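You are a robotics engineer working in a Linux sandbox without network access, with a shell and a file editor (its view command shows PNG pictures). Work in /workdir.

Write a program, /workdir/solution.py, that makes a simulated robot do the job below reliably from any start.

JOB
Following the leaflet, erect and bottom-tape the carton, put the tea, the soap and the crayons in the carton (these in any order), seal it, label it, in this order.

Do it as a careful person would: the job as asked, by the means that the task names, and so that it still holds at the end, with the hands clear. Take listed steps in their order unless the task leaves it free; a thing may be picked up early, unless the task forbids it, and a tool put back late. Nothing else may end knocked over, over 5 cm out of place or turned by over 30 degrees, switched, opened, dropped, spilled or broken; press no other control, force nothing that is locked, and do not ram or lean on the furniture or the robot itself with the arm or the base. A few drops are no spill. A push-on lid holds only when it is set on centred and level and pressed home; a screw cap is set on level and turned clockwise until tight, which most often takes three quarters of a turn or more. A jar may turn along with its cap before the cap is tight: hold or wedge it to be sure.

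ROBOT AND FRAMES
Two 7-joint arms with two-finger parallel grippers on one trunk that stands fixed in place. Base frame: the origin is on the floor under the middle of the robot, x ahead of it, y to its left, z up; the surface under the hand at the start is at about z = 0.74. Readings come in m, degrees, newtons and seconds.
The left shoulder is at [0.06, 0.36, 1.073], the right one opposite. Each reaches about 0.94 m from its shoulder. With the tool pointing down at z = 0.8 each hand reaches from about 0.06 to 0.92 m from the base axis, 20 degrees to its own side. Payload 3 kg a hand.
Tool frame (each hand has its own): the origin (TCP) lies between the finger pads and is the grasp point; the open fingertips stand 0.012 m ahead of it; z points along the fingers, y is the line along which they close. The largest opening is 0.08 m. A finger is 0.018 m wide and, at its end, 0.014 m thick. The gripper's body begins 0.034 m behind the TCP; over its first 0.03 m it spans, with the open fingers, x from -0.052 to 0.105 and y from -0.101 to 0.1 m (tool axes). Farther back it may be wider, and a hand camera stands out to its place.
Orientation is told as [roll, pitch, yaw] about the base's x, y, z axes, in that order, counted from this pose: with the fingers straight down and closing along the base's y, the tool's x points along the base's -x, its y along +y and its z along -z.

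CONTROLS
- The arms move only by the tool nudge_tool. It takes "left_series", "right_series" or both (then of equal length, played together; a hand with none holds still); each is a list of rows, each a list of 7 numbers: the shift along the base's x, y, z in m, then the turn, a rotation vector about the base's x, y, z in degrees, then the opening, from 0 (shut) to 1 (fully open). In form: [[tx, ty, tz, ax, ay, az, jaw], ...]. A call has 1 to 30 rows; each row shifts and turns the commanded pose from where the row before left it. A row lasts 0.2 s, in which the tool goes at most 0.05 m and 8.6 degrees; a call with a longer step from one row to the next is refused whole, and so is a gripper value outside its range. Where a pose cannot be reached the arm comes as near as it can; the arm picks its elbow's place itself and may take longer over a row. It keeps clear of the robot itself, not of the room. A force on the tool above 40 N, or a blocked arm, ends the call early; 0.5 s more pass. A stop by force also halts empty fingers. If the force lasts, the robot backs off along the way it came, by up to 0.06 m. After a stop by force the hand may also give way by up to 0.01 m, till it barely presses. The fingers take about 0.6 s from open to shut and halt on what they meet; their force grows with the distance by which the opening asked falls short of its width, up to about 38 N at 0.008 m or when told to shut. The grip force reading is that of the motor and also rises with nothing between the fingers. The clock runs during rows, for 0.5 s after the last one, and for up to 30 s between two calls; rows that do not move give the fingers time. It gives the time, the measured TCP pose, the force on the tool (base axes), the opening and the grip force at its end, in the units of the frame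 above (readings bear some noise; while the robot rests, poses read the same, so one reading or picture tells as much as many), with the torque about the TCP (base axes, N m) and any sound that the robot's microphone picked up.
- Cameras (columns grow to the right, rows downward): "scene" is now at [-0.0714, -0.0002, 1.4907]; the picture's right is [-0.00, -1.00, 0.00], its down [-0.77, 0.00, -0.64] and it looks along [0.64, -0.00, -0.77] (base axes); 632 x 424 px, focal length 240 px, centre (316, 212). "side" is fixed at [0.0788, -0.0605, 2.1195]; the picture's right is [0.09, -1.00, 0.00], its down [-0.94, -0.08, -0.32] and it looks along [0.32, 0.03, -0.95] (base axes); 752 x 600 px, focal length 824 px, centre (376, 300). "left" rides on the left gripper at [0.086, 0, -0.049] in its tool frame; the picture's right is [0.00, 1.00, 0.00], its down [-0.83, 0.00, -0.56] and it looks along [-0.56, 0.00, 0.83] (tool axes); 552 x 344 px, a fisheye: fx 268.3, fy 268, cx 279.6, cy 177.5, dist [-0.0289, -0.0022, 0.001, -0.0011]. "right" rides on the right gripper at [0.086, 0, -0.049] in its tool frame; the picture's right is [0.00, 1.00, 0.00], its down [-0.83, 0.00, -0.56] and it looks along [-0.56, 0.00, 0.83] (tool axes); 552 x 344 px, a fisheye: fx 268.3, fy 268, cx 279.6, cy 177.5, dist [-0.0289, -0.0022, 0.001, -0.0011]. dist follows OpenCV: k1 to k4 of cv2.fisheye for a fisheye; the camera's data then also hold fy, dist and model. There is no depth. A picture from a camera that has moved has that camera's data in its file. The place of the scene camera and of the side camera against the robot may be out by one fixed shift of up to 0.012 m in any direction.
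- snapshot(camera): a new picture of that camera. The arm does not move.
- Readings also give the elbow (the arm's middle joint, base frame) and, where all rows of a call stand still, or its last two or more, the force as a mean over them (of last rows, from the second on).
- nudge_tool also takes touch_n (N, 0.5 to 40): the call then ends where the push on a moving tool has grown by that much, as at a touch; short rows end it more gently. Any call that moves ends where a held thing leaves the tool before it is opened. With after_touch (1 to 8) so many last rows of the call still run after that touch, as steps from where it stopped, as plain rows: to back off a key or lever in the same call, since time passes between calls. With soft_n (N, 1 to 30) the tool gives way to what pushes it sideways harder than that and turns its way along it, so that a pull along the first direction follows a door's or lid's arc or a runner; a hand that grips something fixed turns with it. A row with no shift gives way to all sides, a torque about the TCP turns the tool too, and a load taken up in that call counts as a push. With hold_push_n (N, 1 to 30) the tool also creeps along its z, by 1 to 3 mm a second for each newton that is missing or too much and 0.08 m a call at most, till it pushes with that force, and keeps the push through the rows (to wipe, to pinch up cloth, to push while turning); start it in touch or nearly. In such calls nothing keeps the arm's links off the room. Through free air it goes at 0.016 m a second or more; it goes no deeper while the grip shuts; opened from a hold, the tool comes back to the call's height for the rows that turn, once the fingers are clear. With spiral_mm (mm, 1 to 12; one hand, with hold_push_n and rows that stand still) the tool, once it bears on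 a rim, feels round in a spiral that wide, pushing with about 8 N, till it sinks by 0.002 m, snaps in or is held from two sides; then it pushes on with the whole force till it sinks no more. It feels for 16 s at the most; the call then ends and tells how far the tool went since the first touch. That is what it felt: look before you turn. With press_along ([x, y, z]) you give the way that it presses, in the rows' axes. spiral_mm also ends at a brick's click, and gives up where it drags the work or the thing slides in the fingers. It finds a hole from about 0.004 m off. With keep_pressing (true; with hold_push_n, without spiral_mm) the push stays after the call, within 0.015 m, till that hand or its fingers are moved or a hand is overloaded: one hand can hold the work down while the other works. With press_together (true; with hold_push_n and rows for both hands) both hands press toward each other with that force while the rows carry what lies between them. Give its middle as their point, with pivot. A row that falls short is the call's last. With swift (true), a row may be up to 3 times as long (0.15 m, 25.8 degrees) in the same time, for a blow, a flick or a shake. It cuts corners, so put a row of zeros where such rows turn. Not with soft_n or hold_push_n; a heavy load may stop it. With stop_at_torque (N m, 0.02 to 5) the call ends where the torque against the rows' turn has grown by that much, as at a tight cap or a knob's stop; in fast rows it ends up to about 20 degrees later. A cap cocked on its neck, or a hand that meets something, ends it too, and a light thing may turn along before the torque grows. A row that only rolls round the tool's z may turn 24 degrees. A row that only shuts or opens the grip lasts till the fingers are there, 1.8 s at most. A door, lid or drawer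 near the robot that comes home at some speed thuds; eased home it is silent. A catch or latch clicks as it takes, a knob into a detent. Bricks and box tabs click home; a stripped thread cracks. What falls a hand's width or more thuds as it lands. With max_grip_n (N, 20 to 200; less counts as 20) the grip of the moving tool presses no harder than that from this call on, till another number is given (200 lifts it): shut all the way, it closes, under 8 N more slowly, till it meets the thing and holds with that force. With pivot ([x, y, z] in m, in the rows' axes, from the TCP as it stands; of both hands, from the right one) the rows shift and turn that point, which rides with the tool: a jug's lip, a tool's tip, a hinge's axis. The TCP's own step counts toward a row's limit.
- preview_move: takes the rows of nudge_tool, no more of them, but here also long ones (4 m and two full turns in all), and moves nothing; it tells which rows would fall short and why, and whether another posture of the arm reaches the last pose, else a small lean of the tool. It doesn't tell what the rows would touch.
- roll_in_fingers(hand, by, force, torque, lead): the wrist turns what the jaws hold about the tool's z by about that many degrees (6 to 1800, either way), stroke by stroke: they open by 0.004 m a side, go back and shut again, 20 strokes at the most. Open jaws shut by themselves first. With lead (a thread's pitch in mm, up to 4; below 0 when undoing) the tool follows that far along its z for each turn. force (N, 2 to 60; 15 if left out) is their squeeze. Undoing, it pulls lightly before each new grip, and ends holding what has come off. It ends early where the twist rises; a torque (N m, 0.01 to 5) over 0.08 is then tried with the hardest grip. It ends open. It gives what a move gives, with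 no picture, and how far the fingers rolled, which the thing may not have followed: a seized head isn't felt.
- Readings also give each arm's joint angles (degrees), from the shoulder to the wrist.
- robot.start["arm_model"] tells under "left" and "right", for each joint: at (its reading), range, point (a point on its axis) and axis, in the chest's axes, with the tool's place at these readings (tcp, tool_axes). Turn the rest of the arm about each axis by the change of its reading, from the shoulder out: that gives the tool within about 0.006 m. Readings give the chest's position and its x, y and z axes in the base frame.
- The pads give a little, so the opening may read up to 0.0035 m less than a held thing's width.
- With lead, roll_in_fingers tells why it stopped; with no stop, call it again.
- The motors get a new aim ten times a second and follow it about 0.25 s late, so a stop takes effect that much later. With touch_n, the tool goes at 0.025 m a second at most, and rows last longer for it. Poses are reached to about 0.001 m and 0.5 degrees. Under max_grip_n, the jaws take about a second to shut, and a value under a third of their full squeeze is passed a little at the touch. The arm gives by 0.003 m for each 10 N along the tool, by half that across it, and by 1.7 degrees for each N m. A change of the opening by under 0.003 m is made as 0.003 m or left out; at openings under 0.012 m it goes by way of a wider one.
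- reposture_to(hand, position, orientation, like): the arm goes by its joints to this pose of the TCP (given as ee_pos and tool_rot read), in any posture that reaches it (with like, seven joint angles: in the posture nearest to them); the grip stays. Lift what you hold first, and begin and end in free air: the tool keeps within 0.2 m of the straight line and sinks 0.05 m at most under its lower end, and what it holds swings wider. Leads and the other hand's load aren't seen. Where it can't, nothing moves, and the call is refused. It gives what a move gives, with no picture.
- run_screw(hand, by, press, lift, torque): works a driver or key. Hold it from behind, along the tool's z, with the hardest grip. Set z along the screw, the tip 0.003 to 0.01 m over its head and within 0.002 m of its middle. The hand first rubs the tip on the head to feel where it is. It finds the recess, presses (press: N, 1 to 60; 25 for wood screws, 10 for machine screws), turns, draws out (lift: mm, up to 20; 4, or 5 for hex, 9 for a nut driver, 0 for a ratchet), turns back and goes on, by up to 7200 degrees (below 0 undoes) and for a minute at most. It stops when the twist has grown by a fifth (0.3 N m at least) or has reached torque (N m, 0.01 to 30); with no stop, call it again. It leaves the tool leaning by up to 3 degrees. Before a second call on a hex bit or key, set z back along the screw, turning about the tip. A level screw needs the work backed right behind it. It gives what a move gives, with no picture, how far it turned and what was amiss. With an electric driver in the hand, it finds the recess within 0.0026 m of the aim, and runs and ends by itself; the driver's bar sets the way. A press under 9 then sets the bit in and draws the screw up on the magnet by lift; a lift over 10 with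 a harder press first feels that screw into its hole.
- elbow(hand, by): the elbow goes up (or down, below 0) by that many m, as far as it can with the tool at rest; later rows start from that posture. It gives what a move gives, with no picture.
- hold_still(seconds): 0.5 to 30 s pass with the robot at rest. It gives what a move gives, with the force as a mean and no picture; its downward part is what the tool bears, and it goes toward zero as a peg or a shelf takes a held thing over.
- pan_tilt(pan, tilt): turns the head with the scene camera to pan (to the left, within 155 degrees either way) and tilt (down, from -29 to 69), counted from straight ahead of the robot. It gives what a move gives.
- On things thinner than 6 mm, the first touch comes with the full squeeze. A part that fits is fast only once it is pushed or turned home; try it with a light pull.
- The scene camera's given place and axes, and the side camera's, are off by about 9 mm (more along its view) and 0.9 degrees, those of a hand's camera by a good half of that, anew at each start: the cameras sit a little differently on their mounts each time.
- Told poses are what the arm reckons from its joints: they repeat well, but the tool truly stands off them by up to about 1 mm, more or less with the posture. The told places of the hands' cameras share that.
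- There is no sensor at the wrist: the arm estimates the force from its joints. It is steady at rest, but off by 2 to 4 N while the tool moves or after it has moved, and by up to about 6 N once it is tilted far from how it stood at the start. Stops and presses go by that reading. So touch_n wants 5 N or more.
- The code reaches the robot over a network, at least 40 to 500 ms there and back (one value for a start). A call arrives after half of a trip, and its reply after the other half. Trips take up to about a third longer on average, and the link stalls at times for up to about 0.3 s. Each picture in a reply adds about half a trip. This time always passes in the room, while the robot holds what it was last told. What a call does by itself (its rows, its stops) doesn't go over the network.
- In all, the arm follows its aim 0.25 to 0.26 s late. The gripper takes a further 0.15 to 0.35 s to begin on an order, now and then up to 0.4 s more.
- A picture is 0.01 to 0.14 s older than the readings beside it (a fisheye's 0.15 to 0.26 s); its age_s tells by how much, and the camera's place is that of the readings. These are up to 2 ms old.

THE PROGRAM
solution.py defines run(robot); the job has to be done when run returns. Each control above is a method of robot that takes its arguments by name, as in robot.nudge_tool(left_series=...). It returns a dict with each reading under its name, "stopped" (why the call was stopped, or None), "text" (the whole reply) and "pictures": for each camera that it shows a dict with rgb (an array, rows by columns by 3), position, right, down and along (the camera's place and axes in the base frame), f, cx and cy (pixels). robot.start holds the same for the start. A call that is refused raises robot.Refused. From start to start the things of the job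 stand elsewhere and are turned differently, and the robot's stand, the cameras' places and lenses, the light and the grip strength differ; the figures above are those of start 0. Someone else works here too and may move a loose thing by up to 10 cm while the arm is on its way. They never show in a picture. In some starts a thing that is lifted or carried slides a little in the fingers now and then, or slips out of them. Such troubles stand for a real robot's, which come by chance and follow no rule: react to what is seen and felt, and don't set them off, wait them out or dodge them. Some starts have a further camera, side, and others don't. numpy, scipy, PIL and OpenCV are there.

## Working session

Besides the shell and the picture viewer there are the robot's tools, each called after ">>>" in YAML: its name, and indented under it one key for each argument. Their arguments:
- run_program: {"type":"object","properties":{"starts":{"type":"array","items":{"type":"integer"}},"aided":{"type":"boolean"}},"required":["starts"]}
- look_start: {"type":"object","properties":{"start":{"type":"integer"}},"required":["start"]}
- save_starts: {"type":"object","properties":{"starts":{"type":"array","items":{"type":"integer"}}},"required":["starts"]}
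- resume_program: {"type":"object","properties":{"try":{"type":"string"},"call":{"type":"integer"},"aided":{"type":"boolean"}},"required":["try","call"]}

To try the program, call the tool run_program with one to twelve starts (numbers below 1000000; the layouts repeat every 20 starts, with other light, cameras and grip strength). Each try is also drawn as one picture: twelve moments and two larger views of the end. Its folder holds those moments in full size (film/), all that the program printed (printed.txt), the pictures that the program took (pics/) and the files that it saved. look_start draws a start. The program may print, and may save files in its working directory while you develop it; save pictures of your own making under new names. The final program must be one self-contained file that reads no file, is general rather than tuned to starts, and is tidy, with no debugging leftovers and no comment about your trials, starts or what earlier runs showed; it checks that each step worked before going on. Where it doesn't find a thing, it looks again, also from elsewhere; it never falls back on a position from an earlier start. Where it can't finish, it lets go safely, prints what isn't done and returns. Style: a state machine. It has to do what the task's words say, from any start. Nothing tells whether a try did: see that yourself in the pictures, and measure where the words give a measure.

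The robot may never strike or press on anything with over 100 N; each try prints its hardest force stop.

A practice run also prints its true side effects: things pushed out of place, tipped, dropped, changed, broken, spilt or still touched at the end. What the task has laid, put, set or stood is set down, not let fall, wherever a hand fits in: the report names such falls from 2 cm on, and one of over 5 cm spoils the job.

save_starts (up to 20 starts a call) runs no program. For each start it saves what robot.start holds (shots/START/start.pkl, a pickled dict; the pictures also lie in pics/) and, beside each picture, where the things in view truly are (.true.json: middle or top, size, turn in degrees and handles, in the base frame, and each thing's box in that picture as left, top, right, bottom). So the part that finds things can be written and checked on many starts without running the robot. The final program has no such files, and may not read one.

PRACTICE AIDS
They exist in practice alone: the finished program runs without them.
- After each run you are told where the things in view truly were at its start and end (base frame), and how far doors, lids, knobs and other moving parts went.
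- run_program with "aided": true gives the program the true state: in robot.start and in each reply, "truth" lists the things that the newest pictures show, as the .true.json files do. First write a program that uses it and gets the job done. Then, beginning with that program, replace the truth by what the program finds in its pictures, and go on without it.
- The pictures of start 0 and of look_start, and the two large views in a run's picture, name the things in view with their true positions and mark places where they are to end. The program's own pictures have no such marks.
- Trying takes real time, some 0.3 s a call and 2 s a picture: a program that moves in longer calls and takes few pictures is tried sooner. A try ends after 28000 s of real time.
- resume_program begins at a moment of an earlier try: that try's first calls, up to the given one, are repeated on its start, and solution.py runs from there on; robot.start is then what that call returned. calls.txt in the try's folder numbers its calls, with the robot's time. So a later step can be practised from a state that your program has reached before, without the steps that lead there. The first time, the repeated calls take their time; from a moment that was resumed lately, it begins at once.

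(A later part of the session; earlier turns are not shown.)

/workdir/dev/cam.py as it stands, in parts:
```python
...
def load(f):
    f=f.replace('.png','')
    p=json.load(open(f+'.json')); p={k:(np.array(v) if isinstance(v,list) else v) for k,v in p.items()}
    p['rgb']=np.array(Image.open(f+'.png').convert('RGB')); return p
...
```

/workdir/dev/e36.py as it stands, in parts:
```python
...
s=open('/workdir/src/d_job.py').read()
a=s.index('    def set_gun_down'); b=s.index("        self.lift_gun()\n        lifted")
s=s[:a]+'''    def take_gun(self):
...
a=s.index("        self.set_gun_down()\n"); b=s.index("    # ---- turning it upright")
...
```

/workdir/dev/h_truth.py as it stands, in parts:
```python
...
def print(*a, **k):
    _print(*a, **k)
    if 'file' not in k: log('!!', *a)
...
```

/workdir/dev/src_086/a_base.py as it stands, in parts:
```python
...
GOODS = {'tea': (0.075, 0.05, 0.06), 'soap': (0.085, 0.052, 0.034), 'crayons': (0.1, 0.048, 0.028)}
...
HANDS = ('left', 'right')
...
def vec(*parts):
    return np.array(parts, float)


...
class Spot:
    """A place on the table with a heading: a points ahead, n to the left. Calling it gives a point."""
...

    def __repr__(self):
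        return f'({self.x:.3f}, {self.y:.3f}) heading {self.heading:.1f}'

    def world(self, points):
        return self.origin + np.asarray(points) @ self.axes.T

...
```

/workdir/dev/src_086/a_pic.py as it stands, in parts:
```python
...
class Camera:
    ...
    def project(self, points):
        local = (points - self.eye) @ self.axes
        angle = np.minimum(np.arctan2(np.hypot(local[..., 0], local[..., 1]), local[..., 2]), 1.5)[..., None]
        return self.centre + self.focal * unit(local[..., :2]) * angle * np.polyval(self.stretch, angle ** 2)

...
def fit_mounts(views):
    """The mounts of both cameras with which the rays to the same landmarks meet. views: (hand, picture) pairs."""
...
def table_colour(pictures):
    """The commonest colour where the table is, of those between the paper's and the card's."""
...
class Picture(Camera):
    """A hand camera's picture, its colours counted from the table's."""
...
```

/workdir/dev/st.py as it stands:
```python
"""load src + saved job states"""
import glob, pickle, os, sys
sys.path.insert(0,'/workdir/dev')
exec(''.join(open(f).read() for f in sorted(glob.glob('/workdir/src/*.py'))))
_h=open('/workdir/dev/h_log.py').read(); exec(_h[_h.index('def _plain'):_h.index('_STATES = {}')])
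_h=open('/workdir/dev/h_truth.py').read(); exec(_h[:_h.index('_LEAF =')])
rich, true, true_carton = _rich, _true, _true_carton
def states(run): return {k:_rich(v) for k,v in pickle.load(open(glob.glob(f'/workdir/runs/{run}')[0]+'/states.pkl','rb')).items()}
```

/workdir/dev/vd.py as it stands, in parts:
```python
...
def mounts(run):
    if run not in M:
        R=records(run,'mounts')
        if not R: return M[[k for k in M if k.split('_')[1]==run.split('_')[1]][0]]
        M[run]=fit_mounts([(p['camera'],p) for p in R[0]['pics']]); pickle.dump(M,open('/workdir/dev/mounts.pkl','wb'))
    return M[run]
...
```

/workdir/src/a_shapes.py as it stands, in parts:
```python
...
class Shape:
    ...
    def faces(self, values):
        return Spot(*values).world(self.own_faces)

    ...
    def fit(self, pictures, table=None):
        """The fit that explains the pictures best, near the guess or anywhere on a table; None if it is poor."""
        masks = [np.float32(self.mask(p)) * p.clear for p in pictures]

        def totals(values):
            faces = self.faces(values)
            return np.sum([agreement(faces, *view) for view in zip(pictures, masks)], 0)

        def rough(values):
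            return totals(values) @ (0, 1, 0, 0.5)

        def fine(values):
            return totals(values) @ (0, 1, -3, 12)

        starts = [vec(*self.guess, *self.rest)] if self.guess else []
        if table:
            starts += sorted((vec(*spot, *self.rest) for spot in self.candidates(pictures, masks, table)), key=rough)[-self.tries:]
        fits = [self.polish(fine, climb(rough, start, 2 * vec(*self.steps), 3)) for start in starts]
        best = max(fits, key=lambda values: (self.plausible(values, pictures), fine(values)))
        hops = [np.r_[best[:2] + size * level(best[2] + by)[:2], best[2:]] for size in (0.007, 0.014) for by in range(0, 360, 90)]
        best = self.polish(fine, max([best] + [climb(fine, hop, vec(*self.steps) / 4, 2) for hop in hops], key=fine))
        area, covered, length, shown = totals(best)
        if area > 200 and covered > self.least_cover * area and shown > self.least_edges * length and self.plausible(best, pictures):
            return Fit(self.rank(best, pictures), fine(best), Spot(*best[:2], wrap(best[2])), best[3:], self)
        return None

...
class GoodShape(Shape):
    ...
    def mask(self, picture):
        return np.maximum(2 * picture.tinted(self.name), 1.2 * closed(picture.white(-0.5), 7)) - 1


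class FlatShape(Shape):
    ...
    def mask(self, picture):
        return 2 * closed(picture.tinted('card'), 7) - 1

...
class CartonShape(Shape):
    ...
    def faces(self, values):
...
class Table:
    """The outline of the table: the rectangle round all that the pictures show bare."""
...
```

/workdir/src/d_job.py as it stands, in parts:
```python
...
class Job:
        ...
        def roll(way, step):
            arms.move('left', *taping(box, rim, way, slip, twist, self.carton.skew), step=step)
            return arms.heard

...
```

```bash
cd /workdir; cp solution.py dev/solution_087.py; ls runs/087_start106 runs/087_start106/pics | head -40; cat dev/v19.py; head -c 1500 runs/087_start106/calls.txt
```

```text
runs/087_start106:
calls.txt
film
film.png
pics
printed.txt
solution.py

runs/087_start106/pics:
000_left.json
000_left.png
000_right.json
000_right.png
000_scene.json
000_scene.png
000_side.json
000_side.png
007_left.json
007_left.png
008_right.json
008_right.png
014_left.json
014_left.png
015_right.json
015_right.png
021_left.json
021_left.png
022_right.json
022_right.png
028_left.json
028_left.png
029_right.json
029_right.png
034_right.json
034_right.png
042_left.json
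042_left.png
043_right.json
043_right.png
048_right.json
"""v19 run from to [n]: whole pictures"""
from vd import *
import sys
g=lambda im:cv2.resize(np.uint8(255*(im/255)**0.7),None,fx=0.7,fy=0.7); out=[]
for r in records(sys.argv[1],'look'):
  for p in r['pics']:
    if int(sys.argv[2])<=p['call']<=int(sys.argv[3]): im=g(p['rgb']); cv2.putText(im,str(p['call'])+p['camera'][0],(3,18),0,0.6,(255,255,0),2); out.append(im)
out=out[:int((sys.argv+[8])[4])]; n=min(4,len(out)); out+=[out[0]*0]*(-len(out)%n)
cv2.imwrite('/tmp/a.png',np.vstack([np.hstack(out[i:i+n]) for i in range(0,len(out),n)])[...,::-1])
1 1.0 s nudge_tool
2 3.3 s reposture_to
3 5.2 s reposture_to
4 6.0 s nudge_tool
5 7.1 s hold_still
6 7.2 s snapshot
7 7.3 s snapshot
8 9.2 s reposture_to
9 11.4 s reposture_to
10 12.2 s nudge_tool
11 13.3 s hold_still
12 13.4 s snapshot
13 13.6 s snapshot
14 15.6 s reposture_to
15 17.4 s reposture_to
16 18.2 s nudge_tool
17 19.4 s hold_still
18 19.5 s snapshot
19 19.6 s snapshot
20 22.0 s reposture_to
21 24.7 s reposture_to
22 25.5 s nudge_tool
23 26.8 s hold_still
24 26.9 s snapshot
25 27.1 s snapshot
26 59.8 s reposture_to
27 61.0 s nudge_tool
28 62.1 s hold_still
29 62.2 s snapshot
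30 65.7 s nudge_tool
31 67.4 s reposture_to
32 69.2 s reposture_to
33 70.0 s nudge_tool
34 71.1 s hold_still
35 71.2 s snapshot
36 71.3 s snapshot
37 77.5 s reposture_to
38 78.8 s nudge_tool
39 80.0 s hold_still
40 80.2 s snapshot
41 83.7 s nudge_tool
42 85.5 s reposture_to
43 86.3 s nudge_tool
44 87.4 s hold_still
45 87.5 s snapshot
46 87.7 s snapshot
47 92.8 s reposture_to
48 94.0 s nudge_tool
49 95.1 s hold_still
50 95.2 s snapshot
51 98.3 s nudge_tool
52 100.2 s reposture_to
53 101.0 s nudge_tool
54 102.1 s hold_still
55 102.2 s snapshot
56 102.3 s snapshot
57 106.9 s hold_still
58 107.8 s nudge_tool
59 108.6 s nudge_tool
60 109.4 s nudge_tool
61 111.4 s reposture_to
62 112.6 s nudge_tool
63 113.7 s hold_still
64 113.8 s snapshot
65 117.0 s nudge_tool
66 118.8 s reposture_to
67 119.7 s nudge_tool
68 120.8 s hold_still
69 120.9 s snapshot
70 121.0 s snapshot
71 126.1 s reposture_to
72 127.3 s
```

View /workdir/runs/087_start104/film.png

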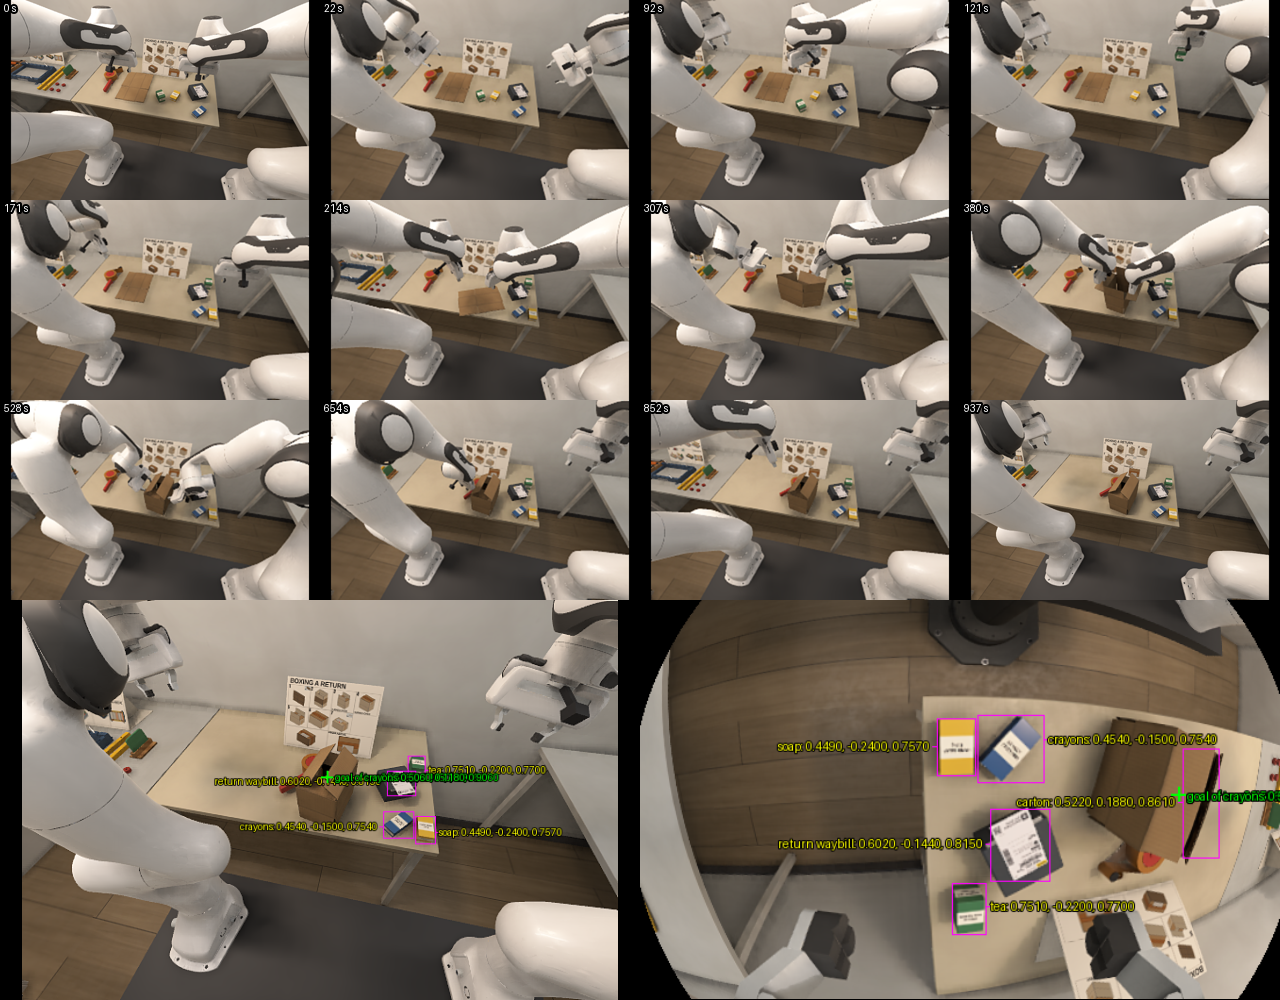

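View /workdir/runs/087_start105/film.png

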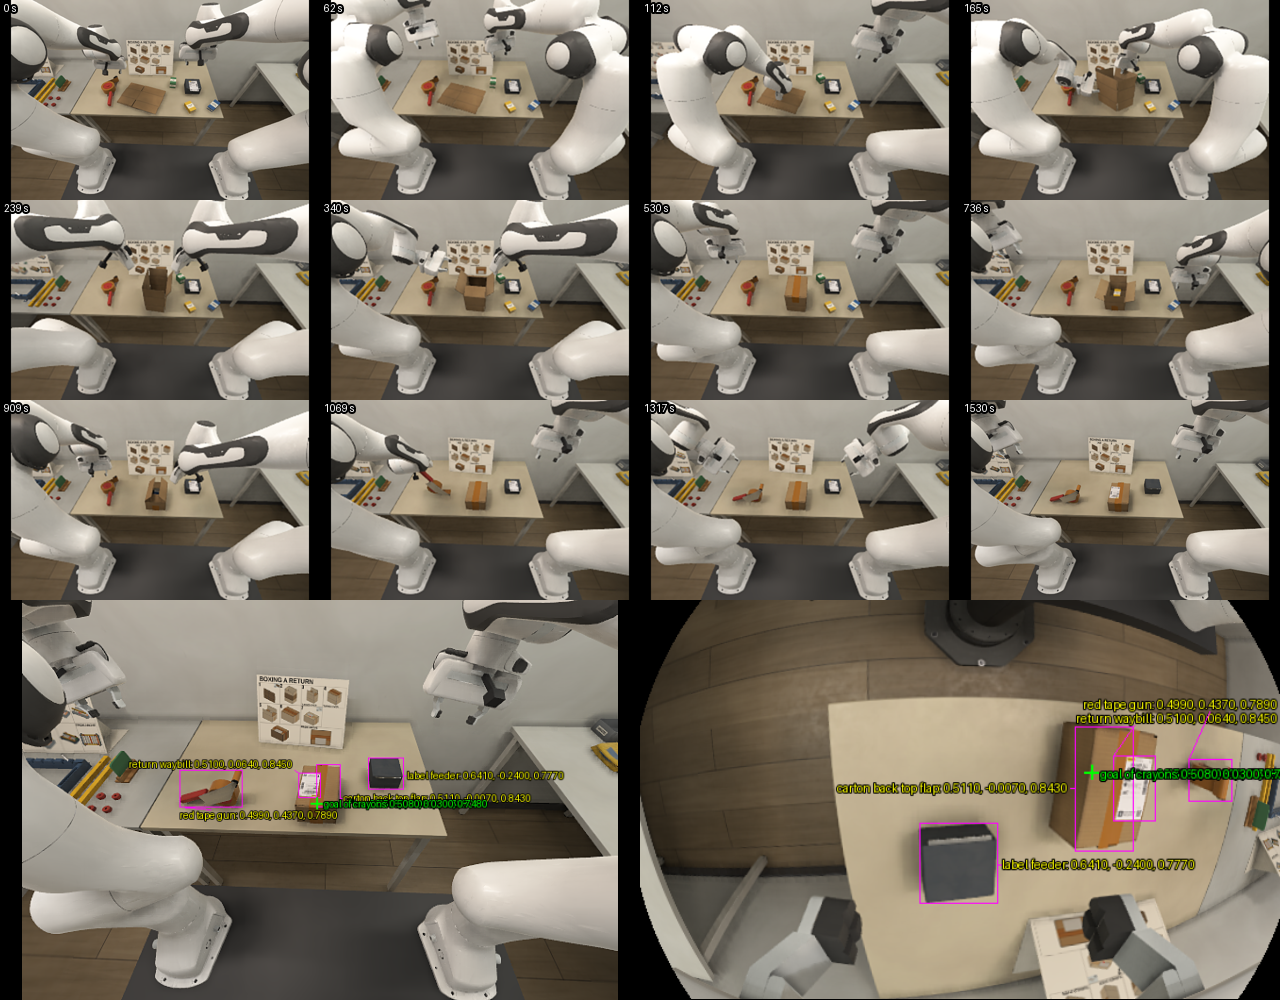

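```bash
cd /workdir; cat > dev/w1.py <<'EOF'
"""w1 run from to [n]: pictures of a plain run"""
import sys, glob, cv2, numpy as np, os
d=glob.glob('/workdir/runs/'+sys.argv[1])[0]; out=[]
for f in sorted(glob.glob(d+'/pics/*.png')):
    b=os.path.basename(f); n=int(b.split('_')[0])
    if int(sys.argv[2])<=n<=int(sys.argv[3]) and ('left' in b or 'right' in b):
        im=cv2.imread(f); im=cv2.resize(np.uint8(255*(im/255)**0.7),None,fx=0.7,fy=0.7); cv2.putText(im,b[:-4],(3,18),0,0.6,(0,255,255),2); out.append(im)
out=out[:int((sys.argv+[8])[4])]; n=min(4,len(out)); out+=[out[0]*0]*(-len(out)%n)
cv2.imwrite('/tmp/a.png',np.vstack([np.hstack(out[i:i+n]) for i in range(0,len(out),n)]))
EOF
python3 dev/w1.py 087_start106 28 60 8; ls runs/087_start106/pics/*.png | wc -l; ls runs/087_start105/pics/*.png | tail -32 | xargs -n1 basename | tr '\n' ' '; cat runs/087_start106/pics/034_right.json
```

```text
93
624_right.png 629_left.png 630_right.png 636_left.png 637_right.png 641_left.png 646_left.png 657_left.png 662_left.png 667_left.png 683_left.png 688_left.png 693_left.png 698_left.png 699_right.png 704_left.png 705_right.png 710_left.png 711_right.png 717_left.png 718_right.png 728_left.png 733_left.png 738_left.png 754_left.png 755_right.png 760_right.png 773_left.png 774_right.png 780_right.png 812_left.png 813_right.png {"position": [0.3501, -0.2043, 1.0402], "right": [-0.9507, 0.2265, 0.2116], "down": [0.2761, 0.9291, 0.2459], "along": [-0.1409, 0.2923, -0.946], "f": 268.3, "cx": 279.6, "cy": 177.5, "fy": 268.0, "dist": [-0.0289, -0.0022, 0.001, -0.0011], "model": "fisheye", "age_s": 0.227}
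```

View /tmp/a.png

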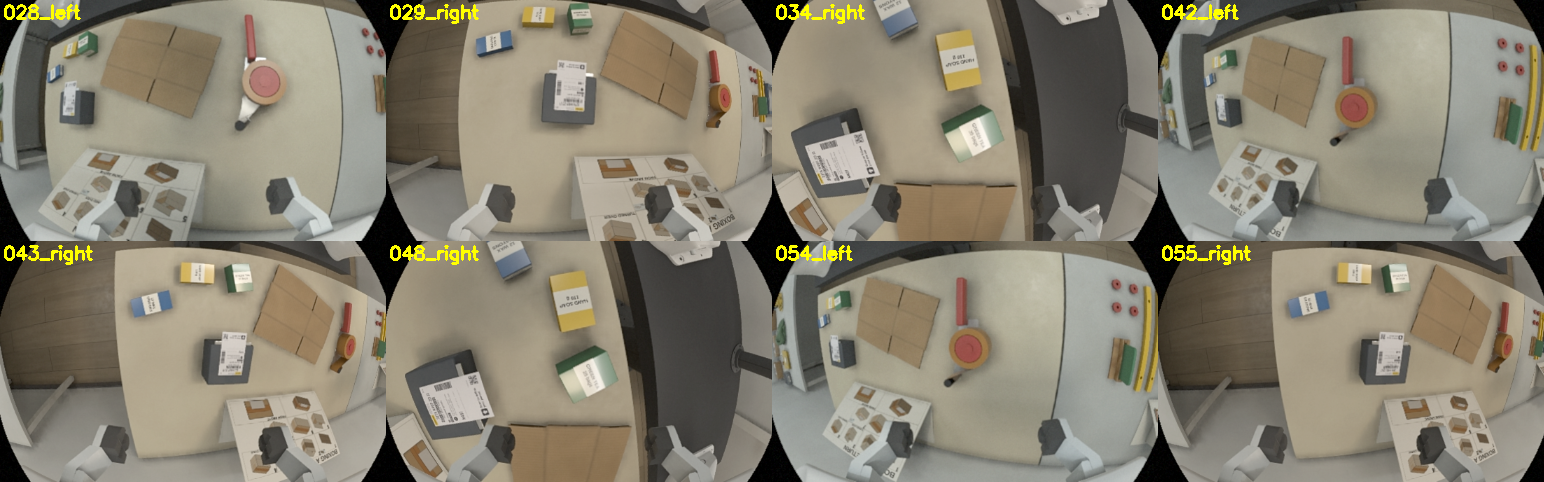

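```bash
cd /workdir; cat dev/vd.py; cat dev/h_log.py; cat > dev/pr.py <<'EOF'
"""plain runs: pictures with the program's own calibration"""
import sys, glob, json, os, pickle, cv2, numpy as np
src='\n\n\n'.join(open(f).read() for f in sorted(glob.glob('/workdir/src/*.py')))
src=src.replace("        if area > 200 and covered", "        self.dbg = round(float(covered / (area + 1)), 2), round(float(shown / (length + 1)), 2), round(fine(best)); self.best = best\n        if area > 200 and covered")
src=src.replace("    def world(self, points):", "    def __repr__(self):\n        return f'({self.x:.3f}, {self.y:.3f}) heading {self.heading:.1f}'\n\n    def world(self, points):")
exec(src)
class Run:
    def __init__(s, name):
        s.d=glob.glob('/workdir/runs/'+name)[0]; s.files={}
        for f in sorted(glob.glob(s.d+'/pics/*.png')):
            n,h=os.path.basename(f)[:-4].split('_')
            if h in HANDS and int(n): s.files[int(n)]=(h,f)
        s.first=sorted(s.files)[:8]; snaps=[s.told(n) for n in s.first]
        c=s.d+'/cal.pkl'
        if not os.path.exists(c): pickle.dump(fit_mounts(snaps),open(c,'wb'))
        s.mounts=pickle.load(open(c,'rb'))
        s.colours={h: table_colour([t for hand,t in snaps if hand==h]) for h in HANDS}
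        s.table=Table([s.pic(n) for n in s.first])
    def told(s,n):
        h,f=s.files[n]; t=json.load(open(f[:-3]+'json')); t['rgb']=cv2.imread(f)[...,::-1].copy(); t['position']=np.array(t['position']); return h,t
    def pic(s,n):
        h,t=s.told(n); p=Picture(t,s.mounts[h],s.colours[h]); p.rgb=t['rgb']; return p
def draw(p, faces, im=None, col=(255,0,255), k=2):
    im=cv2.resize(p.rgb,None,fx=k,fy=k) if im is None else im
    for f in faces:
        ring=np.vstack([np.linspace(a,b,8) for a,b in zip(f,np.roll(f,-1,0))])
        cv2.polylines(im,[np.int32((p.project(ring)+0.5)*k-0.5)],True,col,1)
    return im
EOF
cat > dev/w2.py <<'EOF'
from pr import *
r=Run('087_start106'); out=[]
for n in (34,48):
    p=r.pic(n)
    for size in [s for s in permutations(GOODS['tea']) if s[0]>s[1]]:
        sh=GoodShape('tea',size,Spot(0.306,-0.112,101)); f=sh.fit([p],r.table); print(n,size,sh.dbg,sh.best.round(3),bool(f))
        if size==GOODS['tea']: im=draw(p,sh.faces(sh.best))
    c=np.int32(p.project(vec(0.306,-0.112,0.78))*2)
    m=cv2.resize(np.uint8(127*(sh.mask(p)+1)),None,fx=2,fy=2)[...,None].repeat(3,2)
    e=cv2.resize(np.uint8(255*np.clip(np.hypot(p.edges[...,0],p.edges[...,1]),0,1)),None,fx=2,fy=2)[...,None].repeat(3,2)
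    out.append(np.hstack([x[c[1]-150:c[1]+150,c[0]-170:c[0]+170] for x in (im,m,e)]))
cv2.imwrite('/tmp/a.png',np.vstack(out)[...,::-1])
EOF
cd dev; OMP_NUM_THREADS=1 python3 w2.py
```

```text
from st import *; import st, time, cam; from rec import records
np.set_printoptions(linewidth=200,suppress=True,precision=2)
M=pickle.load(open('/workdir/dev/mounts.pkl','rb'))
def mounts(run):
    if run not in M:
        R=records(run,'mounts')
        if not R: return M[[k for k in M if k.split('_')[1]==run.split('_')[1]][0]]
        M[run]=fit_mounts([(p['camera'],p) for p in R[0]['pics']]); pickle.dump(M,open('/workdir/dev/mounts.pkl','wb'))
    return M[run]
_TC={}
def pics(r):
    run=r['run']
    if run not in _TC:
        R=records(run,'mounts') or records('*_'+run.split('_')[1],'mounts'); _TC[run]={h:table_colour([p for p in R[0]['pics'] if p['camera']==h]) for h in HANDS}
    P=[Picture(p,mounts(run)[p['camera']],_TC[run][p['camera']]) for p in r['pics']]
    for a,p in zip(P,r['pics']): a.rgb=p['rgb']
    return P
def outlines(faces, count):
    shares = np.arange(count)[:, None] / count
    return (faces[:, :, None] * (1 - shares) + np.roll(faces, -1, 1)[:, :, None] * shares).reshape(len(faces), -1, 3)
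def draw(p,F,im=None,s=2,size=280,col=(0,255,255)):
    im=(255*(p.rgb/255.)**0.7).astype(np.uint8) if im is None else np.dstack([np.uint8(np.clip(im,0,1)*255)]*3)
    im=cv2.resize(im,None,fx=s,fy=s,interpolation=cv2.INTER_CUBIC); O=outlines(F,14).reshape(-1,3); uv=(p.project(O[p.sees(O,F)])+0.5)*s-0.5
    if col:
        for u in uv: cv2.circle(im,tuple(np.round(u).astype(int)),1,col,-1)
    c=(uv.min(0)+uv.max(0))/2; return cv2.getRectSubPix(im,(int(size*s),int(size*s)),tuple(map(float,np.round(c)+0.5)))


# ==== dev harness: log + record
import sys as _sys, pickle as _pickle, traceback as _tb, time as _time
_LOG = open('log.txt', 'w'); _T = {}; _N = [0]; _REC = []
def log(*a): print(*a, file=_LOG, flush=True)
def _where():
    f = _sys._getframe(2)
    while f and not f.f_code.co_qualname.startswith(('Job', 'Eyes')): f = f.f_back
    return f'{f.f_code.co_name}+{f.f_lineno - f.f_code.co_firstlineno}' if f else ''
_call = Arms.call
def _logged(self, control, **k):
    _N[0] += 1
    err = None
    try: _call(self, control, **k)
    except Trouble as e: err = e
    except Exception as e: log(_N[0], _where(), control, 'REFUSED', e); raise
    r = self.reading; f = lambda h: ','.join(str(int(round(v))) for v in r[h + '_wrist_force'])
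    hs = [h for h in HANDS if h + '_series' in k] or HANDS
    log(_N[0], _where(), control[:5], f"t{r['time_s']:.0f}", *[f"{h[0].upper()} F{f(h)} w{r[h + '_width'] * 1000:.1f} q" + ','.join(str(int(v)) for v in r[h + '_joint angles']) for h in hs],
        *[l[:150] for l in r['text'].splitlines() if l.startswith('heard') or 'out of reach' in l], r['stopped'] or '')
    if err: raise err
Arms.call = _logged
class _Spy:
    def __init__(s, robot): s.r = robot
    def __getattr__(s, n): return getattr(s.r, n)
    def snapshot(s, camera):
        _N[0] += 1; r = s.r.snapshot(camera=camera); r['pictures'][camera].update(call=_N[0], camera=camera)
        for t in _things(r): _T[t['name']] = dict(t, call=_N[0])
        return r
def _things(r):
    t = r.get('truth') or []
    return t['things'] if isinstance(t, dict) else t
def _plain(v):
    if isinstance(v, Spot): return ('Spot', v.x, v.y, v.heading)
    if isinstance(v, Carton): return ('Carton', *map(_plain, v))
    if isinstance(v, Layout): return ('Layout', {k: _plain(x) for k, x in vars(v).items()})
    if isinstance(v, Block): return ('Block', _plain(v.spot), v.size, v.slope)
    if isinstance(v, Table): return ('Table', v.corners)
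    if isinstance(v, Pose): return ('Pose', *v)
    if type(v) is dict: return {k: _plain(x) for k, x in v.items()}
    if type(v) in (list, tuple): return type(v)(map(_plain, v))
    return v
def _rich(v):
    if type(v) is tuple and v and isinstance(v[0], str) and v[0] in ('Spot', 'Carton', 'Block', 'Pose'): return globals()[v[0]](*map(_rich, v[1:]))
    if type(v) is tuple and v and isinstance(v[0], str) and v[0] == 'Layout':
        L = Layout.__new__(Layout); vars(L).update(_rich(v[1])); return L
    if type(v) is tuple and v and isinstance(v[0], str) and v[0] == 'Table':
        L = Table.__new__(Table); L.corners = v[1]; return L
    if type(v) is dict: return {k: _rich(x) for k, x in v.items()}
    if type(v) in (list, tuple): return type(v)(map(_rich, v))
    return v
_STATES = {}
def _enter(job, name):
    log(f'== {name} @{_N[0]}')
    _STATES[_N[0]] = ({k: _plain(v) for k, v in vars(job).items() if k not in ('arms', 'eyes')} | {'state': name}, _plain(job.arms.aim),
                      {k: _plain(v) for k, v in vars(job.eyes).items() if k not in ('arms', 'robot', 'pictures')})
    _STATES[_N[0]] = _pickle.loads(_pickle.dumps(_STATES[_N[0]]))
    _pickle.dump(_STATES, open('states.pkl', 'wb'))
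def _wrap_state(name):
    inner = getattr(Job, name)
    def outer(self, *a, **k):
        if self.state == name and not a: 
            _enter(self, name)
            if name in STOP and _N[0] > _N0[0]: raise SystemExit
        return inner(self, *a, **k)
    setattr(Job, name, outer)
_N0 = [0]
def run(robot):
    for n, v in list(vars(Job).items()):
        if callable(v) and not n.startswith('_') and n != 'run': _wrap_state(n)
    for t in _things(robot.start): _T[t['name']] = dict(t, call=0)
    job = Job(_Spy(robot)); t0 = _time.time()
    if RESUME:
        _N[0] = _N0[0] = RESUME[0]; j, aim, e = _rich(_pickle.loads(RESUME[1])); vars(job).update(j); vars(job.eyes).update(e); job.arms.aim = aim
    try: job.run()
    except SystemExit: print('stopped at', job.state)
    except Exception: log(_tb.format_exc()); print(_N[0], job.state, _tb.format_exc().splitlines()[-1][:200])
    log('real', round(_time.time() - t0), 'cpu', round(_time.process_time()))
34 (0.075, 0.05, 0.06) (-0.05, 0.72, 3509) [ 0.306 -0.112 10.5  ] False
34 (0.075, 0.06, 0.05) (-0.2, 0.38, 14) [ 3.1000e-01 -9.6000e-02  1.0125e+02] False
34 (0.06, 0.05, 0.075) (-0.13, 0.55, 1563) [ 0.319 -0.123 99.5  ] False
48 (0.075, 0.05, 0.06) (-0.14, 0.41, 750) [  0.292  -0.101 100.688] False
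48 (0.075, 0.06, 0.05) (-0.09, 0.48, 1394) [ 0.304 -0.105 10.875] False
48 (0.06, 0.05, 0.075) (-0.13, 0.56, 1616) [ 0.319 -0.123 99.375] False
```

View /tmp/a.png

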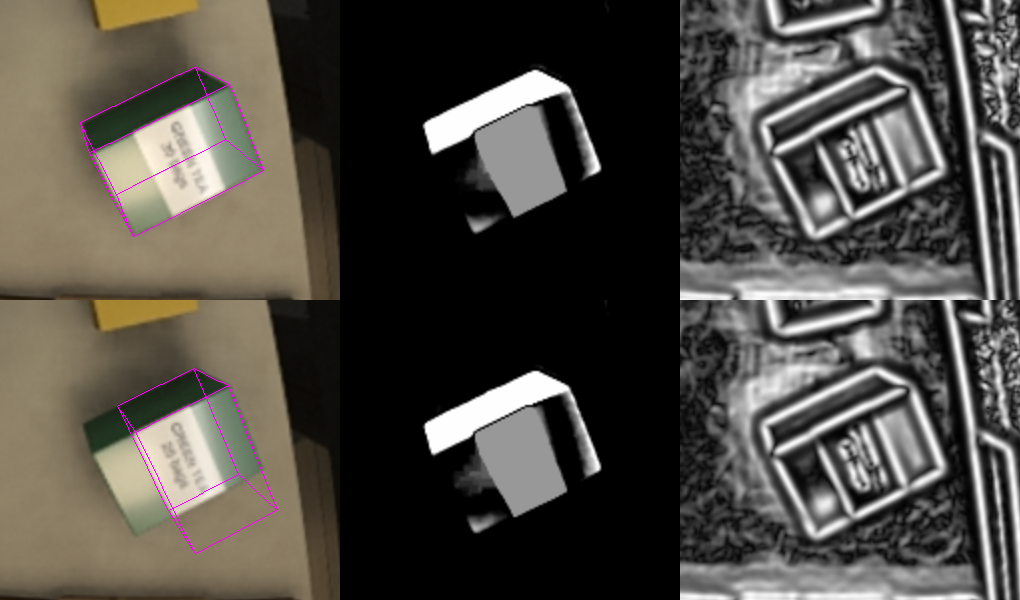

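```bash
cd /workdir; grep -H "held thing left" runs/*/printed.txt | sed 's/the held thing.*//; s/runs.//; s/.printed.txt//' | grep -v "right hand"; echo; grep -l "tape\b" runs/*/log.txt | wc -l; grep -h "^== take_gun" runs/*/log.txt | wc -l; grep -n -B6 -A3 "held thing" runs/087_start104/calls.txt | head -30; tail -n +225 runs/087_start104/calls.txt | head -5; cat dev/h_truth.py; ls dev
```

```text
051_start3:265 take_gun <run_path>.Trouble: stopped in row 4 (left hand): 
070_start42:take_gun: stopped in row 10 (left hand): 
070_start44:take_gun: stopped in row 11 (left hand): 
070_start44:take_gun: stopped in row 8 (left hand): 
070_start51:take_gun: stopped in row 9 (left hand): 
078_start63:take_gun: stopped in row 9 (left hand): 
080_start63:return_gun: stopped (left hand): 
080_start63:check_gun: stopped in row 10 (left hand): 
084_start66:take_gun: stopped in row 18 (left hand): 
084_start79:take_gun: stopped in row 7 (left hand): 
085_start96:return_gun: stopped in row 19 (left hand): 
086_start85:return_gun: stopped (left hand): 
086_start85:replace_gun: stopped in row 8 (left hand): 
086_start85:replace_gun: stopped in row 8 (left hand): 
087_start104:take_gun: stopped in row 20 (left hand): 
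087_start105:return_gun: stopped (left hand): 

85
188
225 461.9 s reposture_to
226 464.0 s reposture_to
227 466.1 s nudge_tool
228 469.0 s nudge_tool
229 475.8 s nudge_tool


# ==== dev harness: truth instead of vision
def _true_carton(T, end):
    w = {k: np.array(T[f'carton {k} wall']['centre']) for k in ('left', 'right', 'back') if f'carton {k} wall' in T}
    k = next(iter(w)); t = T[f'carton {k} wall']; th = t['now'] if k != 'back' else 180 - t['now']; yc = -unit(np.array(t['axis']))
    if 'left' in w and 'right' in w: xc = unit(w['right'] - w['left'])
    else:
        n = [n for n in T if n.startswith(('carton front', 'carton back')) and 'flap' in n][0]
        xc = unit(np.array(T[n]['axis'])) * (1 if ('back' in n) == ('bottom' in n) else -1)
    zc = np.cross(xc, yc); s = cos(th) * xc + sin(th) * zc
    m = np.mean([w[k] + {'left': 0.1 * xc, 'right': -0.1 * xc, 'back': -0.07 * s}[k] for k in w], 0)
    names = ('right', 'left', 'front', 'back') if end == 'bottom' else ('left', 'right', 'front', 'back')
    return Carton(Spot(m[0], m[1], heading_of(-xc if end == 'bottom' else xc)), th if end == 'bottom' else 180 - th,
                  tuple(T.get(f'carton {n} {end} flap', {}).get('now') for n in names), end)
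def _true(kind, T, *a):
    S = lambda n, d=0: Spot(*T[n]['centre'][:2], T[n]['yaw'] + d)
    if kind == 'carton': return _true_carton(T, a[-1].end)
    if kind == 'good': return S(a[0], 90)
    if kind == 'gun': return S('red tape gun')
    if kind == 'slip':
        g = T['red tape gun']; c, h = ((np.array(v) - a[0].p) @ a[0].R for v in (g['centre'], g['handles'][0]))
        p = np.degrees(np.arctan2(c[2] - h[2], c[0] - h[0])); return tuple(round(float(v), 4) for v in (c[0] + GUN_GRIP[0] * cos(p), c[2] + GUN_GRIP[0] * sin(p), p))
    if kind == 'label': return S('return waybill', 90)
    if kind == 'flat':
        if 'carton left wall' in T and 'carton back wall' in T:
            l, b = (np.array(T[f'carton {k} wall']['centre']) for k in ('left', 'back')); return Spot(*b[:2], heading_of(b - l)).moved(-0.069)
        return Spot(*T['carton inside']['top'][:2], T['carton inside']['yaw']).moved(0.071, 0.044)
def _table_from_scene(p):
    xs = np.arange(0.15, 1.25, 0.005); ys = np.arange(-0.8, 0.9, 0.005)
    P = np.stack(list(np.meshgrid(xs, ys, indexing='ij')) + [np.full((len(xs), len(ys)), 0.74)], -1); d = P - p['position']
    uv = (np.stack([d @ p['right'], d @ p['down']], -1) / (d @ p['along'])[..., None] * p['f'] + (p['cx'], p['cy'])).astype(np.float32)
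    im = cv2.remap(cv2.GaussianBlur(p['rgb'], (0, 0), 0.7), uv[..., 0], uv[..., 1], 1).astype(float) + 1
    L = np.log(im); c = np.stack([L[..., 0] - L[..., 1], L[..., 2] - L[..., 1], L[..., 1] * 0.12], -1)
    s = c[60:130, 100:290].reshape(-1, 3)[::7]; s = s[s[:, 1] < -0.04]
    ref = s[np.argmax((np.linalg.norm(s[:, None] - s[None], axis=2) < 0.02).sum(1))]
    m = cv2.morphologyEx((np.linalg.norm(c - ref, axis=2) < 0.05).astype(np.uint8), cv2.MORPH_OPEN, np.ones((4, 4)))
    n, lab, st, _ = cv2.connectedComponentsWithStats(m); keep = [k for k in range(1, n) if st[k, 4] > 300 and (lab[60:130, 100:290] == k).any()]
    h = cv2.boxPoints(cv2.minAreaRect(P[np.isin(lab, keep)][:, :2].astype(np.float32))).astype(float)
    return h if cv2.contourArea(h.astype(np.float32), True) > 0 else h[::-1]
_LEAF = {(0.69, -0.245): (0.865, 0.2, 0), (0.541, -0.24): (0.765, 0.065, 2.0), (0.513, -0.205): (0.79, 0.12, -12), (0.565, -0.19): (0.88, 0.16, 2), (0.602, -0.144): (0.89, 0.19, 1), (0.615, -0.24): (0.91, 0.16, 2), (0.505, -0.139): (0.81, 0.11, -2), (0.566, -0.345): (0.82, 0.0, 0), (0.538, -0.064): (0.83, 0.19, -16), (0.655, -0.103): (0.84, 0.09, 0), (0.665, -0.24): (0.95, 0.05, 3), (0.586, -0.089): (0.829, 0.289, -18.0), (0.664, -0.109): (0.92, 0.25, -11), (0.59, -0.257): (0.84, 0.02, 0), (0.583, -0.201): (0.808, 0.236, 7.0), (0.504, -0.304): (0.907, 0.011, 8.0), (0.507, -0.213): (0.722, 0.163, -6.0), (0.632, -0.262): (0.806, 0.083, -7.0), (0.496, -0.146): (0.8, 0.15, 9)}
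def _record(kind, pics, args, T, result=None):
    _REC.append(dict(kind=kind, pics=[{k: v for k, v in p.items() if k != 'rgb'} for p in pics], args=_plain(args), T=dict(T), result=_plain(result)))
    _pickle.dump(_REC, open('rec.pkl', 'wb'))
_LAST = [[], None]; _DBG = []
_develop = Eyes.develop
def _dev(self, snaps): _LAST[0] = [p for _, p in snaps]; _record('look', _LAST[0], (), {}); return _develop(self, snaps)
Eyes.develop = _dev
_fit = Shape.fit
def _f(self, *a):
    r = _fit(self, *a); _DBG.append((*self.dbg, bool(r))); return r
Shape.fit = _f
_share = Eyes.share
def _s(self, colour, points):
    r = _share(self, colour, points); log('   share', _sys._getframe(1).f_code.co_name, colour, round(float(r), 3)); return r
Eyes.share = _s
def _watch(method, kind):
    inner = getattr(Eyes, method)
    def outer(self, *a):
        _DBG.clear(); hand = self.arms.pose('left')
        try: r = inner(self, *a)
        except Trouble: log('   see', kind, 'FAILED', _DBG); raise
        T = {n: t for n, t in _T.items() if t['call'] >= _LAST[0][0]['call']}
        a = (hand,) if kind == 'slip' else a[:1] if kind == 'carton' else a
        if kind == 'mounts': _record(kind, _LAST[0], (), T); log('   see survey', _DBG); return r
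        _record(kind, _LAST[0], a, T, r if kind != 'inplace' else bool(r))
        V = lambda v: vec(*v[0]) if kind == 'gun' and type(v) is tuple else vec(*v.box, v.skew, *[np.nan if f is None else f for f in v.flaps]) if isinstance(v, Carton) else vec(*v.spot) if isinstance(v, Block) else vec(*v)
        F = lambda v: ' '.join('%.0f' % x if abs(x) > 9 else '%.1f' % x for x in np.r_[v[:2] * 1000, v[2:]])
        try: e = V(r) - V(_true(kind, T, *a)); e[2] = wrap(e[2], 180); err = ('ERR ' if (abs(e[:3]) > (0.004, 0.004, 2.5)).any() or (abs(e[3:]) > 8).any() else 'err ') + F(e)
        except Exception: err = ''
        log('   see', kind, a[0] if kind in ('good', 'inplace') else '', bool(r) if kind == 'inplace' else F(V(r)), getattr(r, 'size', '') if kind == 'good' else r[1] if kind == 'gun' else '', err, *_DBG)
        return r
    setattr(Eyes, method, outer)
for _m, _k in dict(flat='flat', carton='carton', good='good', gun='gun', label='label', survey='mounts', good_in_place='inplace').items(): _watch(_m, _k)
_slip = Eyes.gun_slip
def _slip2(self, *a):
    r = _slip(self, *a); log('   see slip', round(r[0] * 1000), round(r[1], 1)); return r
Eyes.gun_slip = _slip2
_print = print
def print(*a, **k):
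    _print(*a, **k)
    if 'file' not in k: log('!!', *a)
def _hubshot(job, what='roll'):
    job.eyes.glance('left'); _record('hub', _LAST[0], (job.arms.pose('left'), what), {'red tape gun': _T['red tape gun']})
_grip = Arms.grip
def _grip2(self, hand, jaw):
    w = _grip(self, hand, jaw); f = _sys._getframe(1)
    if f.f_code.co_name == 'lift_gun' and _T: _hubshot(f.f_locals['self'], 'grip')
    return w
Arms.grip = _grip2
_tape = Job.tape
def _tape2(self):
    inner = self.arms.move; out = []
    def move(hand, *p, **k):
        h0 = len(self.arms.heard); inner(hand, *p, **k)
        if hand == 'left' and _T and _sys._getframe(1).f_code.co_name == 'roll':
            _hubshot(self); g = _T['red tape gun']; c, h = (self.carton.box.local(np.array(v)) for v in (g['centre'], g['handles'][0]))
            log('   roller', round(1000 * (c[1] - 1.52 * (h - c)[1] + 0.077 * self.arms.aim['left'].R[:, 1] @ self.carton.box.n)))
    self.arms.move = move
    try: return _tape(self)
    finally: del self.arms.move
Job.tape = _tape2
F
base0.py
base1.py
cam.py
dry.py
e1.py
e10.py
e11.py
e12.py
e13.py
e14.py
e15.py
e16.py
e17.py
e18.py
e19.py
e2.py
e20.py
e21.py
e22.py
e23.py
e24.py
e25.py
e26.py
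e27.py
e28.py
e29.py
e3.py
e30.py
e31.py
e32.py
e33.py
e34.py
e35.py
e36.py
e4.py
e5.py
e6.py
e7.py
e8.py
e9.py
ed.py
fake.py
g1.py
g2.py
g3.py
g4.py
h_log.py
h_truth.py
k1.py
k2.py
k3.py
kin.py
lay.py
mont.py
mounts.pkl
p1.py
p2.py
p3.py
p4.py
p5.py
p6.py
p7.py
pr.py
pv.py
rec.py
solution_087.py
src_086
st.py
truth.py
v1.py
v10.py
v11.py
v12.py
v13.py
v14.py
v15.py
v16.py
v17.py
v18.py
v19.py
v2.py
v20.py
v21.py
v22.py
v23.py
v24.py
v25.py
v3.py
v4.py
v5.py
v6.py
v7.py
v8.py
v9.py
vd.py
w1.py
w2.py
x1.py
x2.py
x20.py
x21.py
x22.py
x23.py
x24.py
x3.py
x4.py
x5.py
x6.py
x7.py
x8.py
```

```bash
cd /workdir; ls runs/087_start105/pics/*.png | xargs -n1 basename | awk -F_ '$1>540 && $1<660' | tr '\n' ' '; echo; ls runs/087_start104/pics/*.png | xargs -n1 basename | awk -F_ '$1>270 && $1<400' | tr '\n' ' '; echo; awk '$2>1020 && $2<1110 {printf "%s:%d:%s ", $1,$2,substr($4,1,4)}' runs/087_start105/calls.txt; echo; awk '$2>560 && $2<670 {printf "%s:%d:%s ", $1,$2,substr($4,1,4)}' runs/087_start104/calls.txt
```

```text
544_left.png 549_left.png 569_left.png 574_left.png 575_right.png 580_left.png 581_right.png 586_left.png 587_right.png 592_left.png 593_right.png 598_left.png 612_left.png 617_left.png 618_right.png 623_left.png 624_right.png 629_left.png 630_right.png 636_left.png 637_right.png 641_left.png 646_left.png 657_left.png 
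282_left.png 283_right.png 296_left.png 297_right.png 301_left.png 308_left.png 312_left.png 325_left.png 330_left.png 344_left.png 357_left.png 371_left.png 385_left.png 391_left.png 392_right.png 397_left.png 398_right.png 
483:1020:repo 484:1022:hold 485:1024:nudg 486:1025:nudg 487:1029:repo 488:1031:nudg 489:1032:repo 490:1034:nudg 491:1035:hold 492:1035:snap 493:1038:nudg 494:1039:repo 495:1041:nudg 496:1042:hold 497:1042:snap 498:1045:nudg 499:1047:repo 500:1049:nudg 501:1051:nudg 502:1053:nudg 503:1059:nudg 504:1062:nudg 505:1069:nudg 506:1071:nudg 507:1073:hold 508:1074:nudg 509:1075:nudg 510:1077:nudg 511:1079:repo 512:1081:nudg 513:1082:repo 514:1084:nudg 515:1085:hold 516:1085:snap 517:1088:nudg 518:1090:repo 519:1091:nudg 520:1092:hold 521:1092:snap 522:1092:snap 523:1097:repo 524:1099:repo 525:1100:nudg 526:1101:hold 527:1101:snap 528:1102:snap 529:1107:repo 530:1109:repo 
265:561:nudg 266:562:hold 267:563:snap 268:565:nudg 269:566:nudg 270:568:hold 271:568:snap 272:571:nudg 273:576:nudg 274:578:hold 275:579:nudg 276:580:nudg 277:584:repo 278:586:repo 279:588:nudg 280:590:repo 281:591:nudg 282:592:hold 283:593:snap 284:596:nudg 285:598:repo 286:599:nudg 287:600:hold 288:601:snap 289:604:nudg 290:606:repo 291:608:nudg 292:609:hold 293:612:nudg 294:613:nudg 295:615:nudg 296:617:repo 297:618:nudg 298:621:repo 299:622:nudg 300:624:hold 301:624:snap 302:627:nudg 303:629:repo 304:631:nudg 305:633:hold 306:635:nudg 307:636:nudg 308:638:nudg 309:640:repo 310:641:nudg 311:644:repo 312:645:nudg 313:646:hold 314:647:snap 315:649:nudg 316:651:repo 317:654:nudg 318:656:hold 319:657:nudg 320:658:nudg 321:660:nudg 322:662:repo 323:664:nudg 324:667:repo 325:669:nudg 
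```

```bash
cd /workdir; cat > dev/w3.py <<'EOF'
"""w3 run:n,n run:n ...: chosen pictures of plain runs"""
import sys, glob, cv2, numpy as np, os
out=[]
for a in sys.argv[1:]:
    r,ns=a.split(':'); d=glob.glob('/workdir/runs/'+r)[0]
    for n in ns.split(','):
        f=[f for f in glob.glob(f'{d}/pics/{int(n):03d}_*.png')][0]
        im=cv2.imread(f); im=cv2.resize(np.uint8(255*(im/255)**0.7),None,fx=0.85,fy=0.85); cv2.putText(im,r[-4:]+':'+n,(3,18),0,0.6,(0,255,255),2); out.append(im)
n=min(3,len(out)); out+=[out[0]*0]*(-len(out)%n)
cv2.imwrite('/tmp/a.png',np.vstack([np.hstack(out[i:i+n]) for i in range(0,len(out),n)]))
EOF
python3 dev/w3.py 087_start105:549,569,598,586,587 087_start104:330
```

```text
(no output)
```

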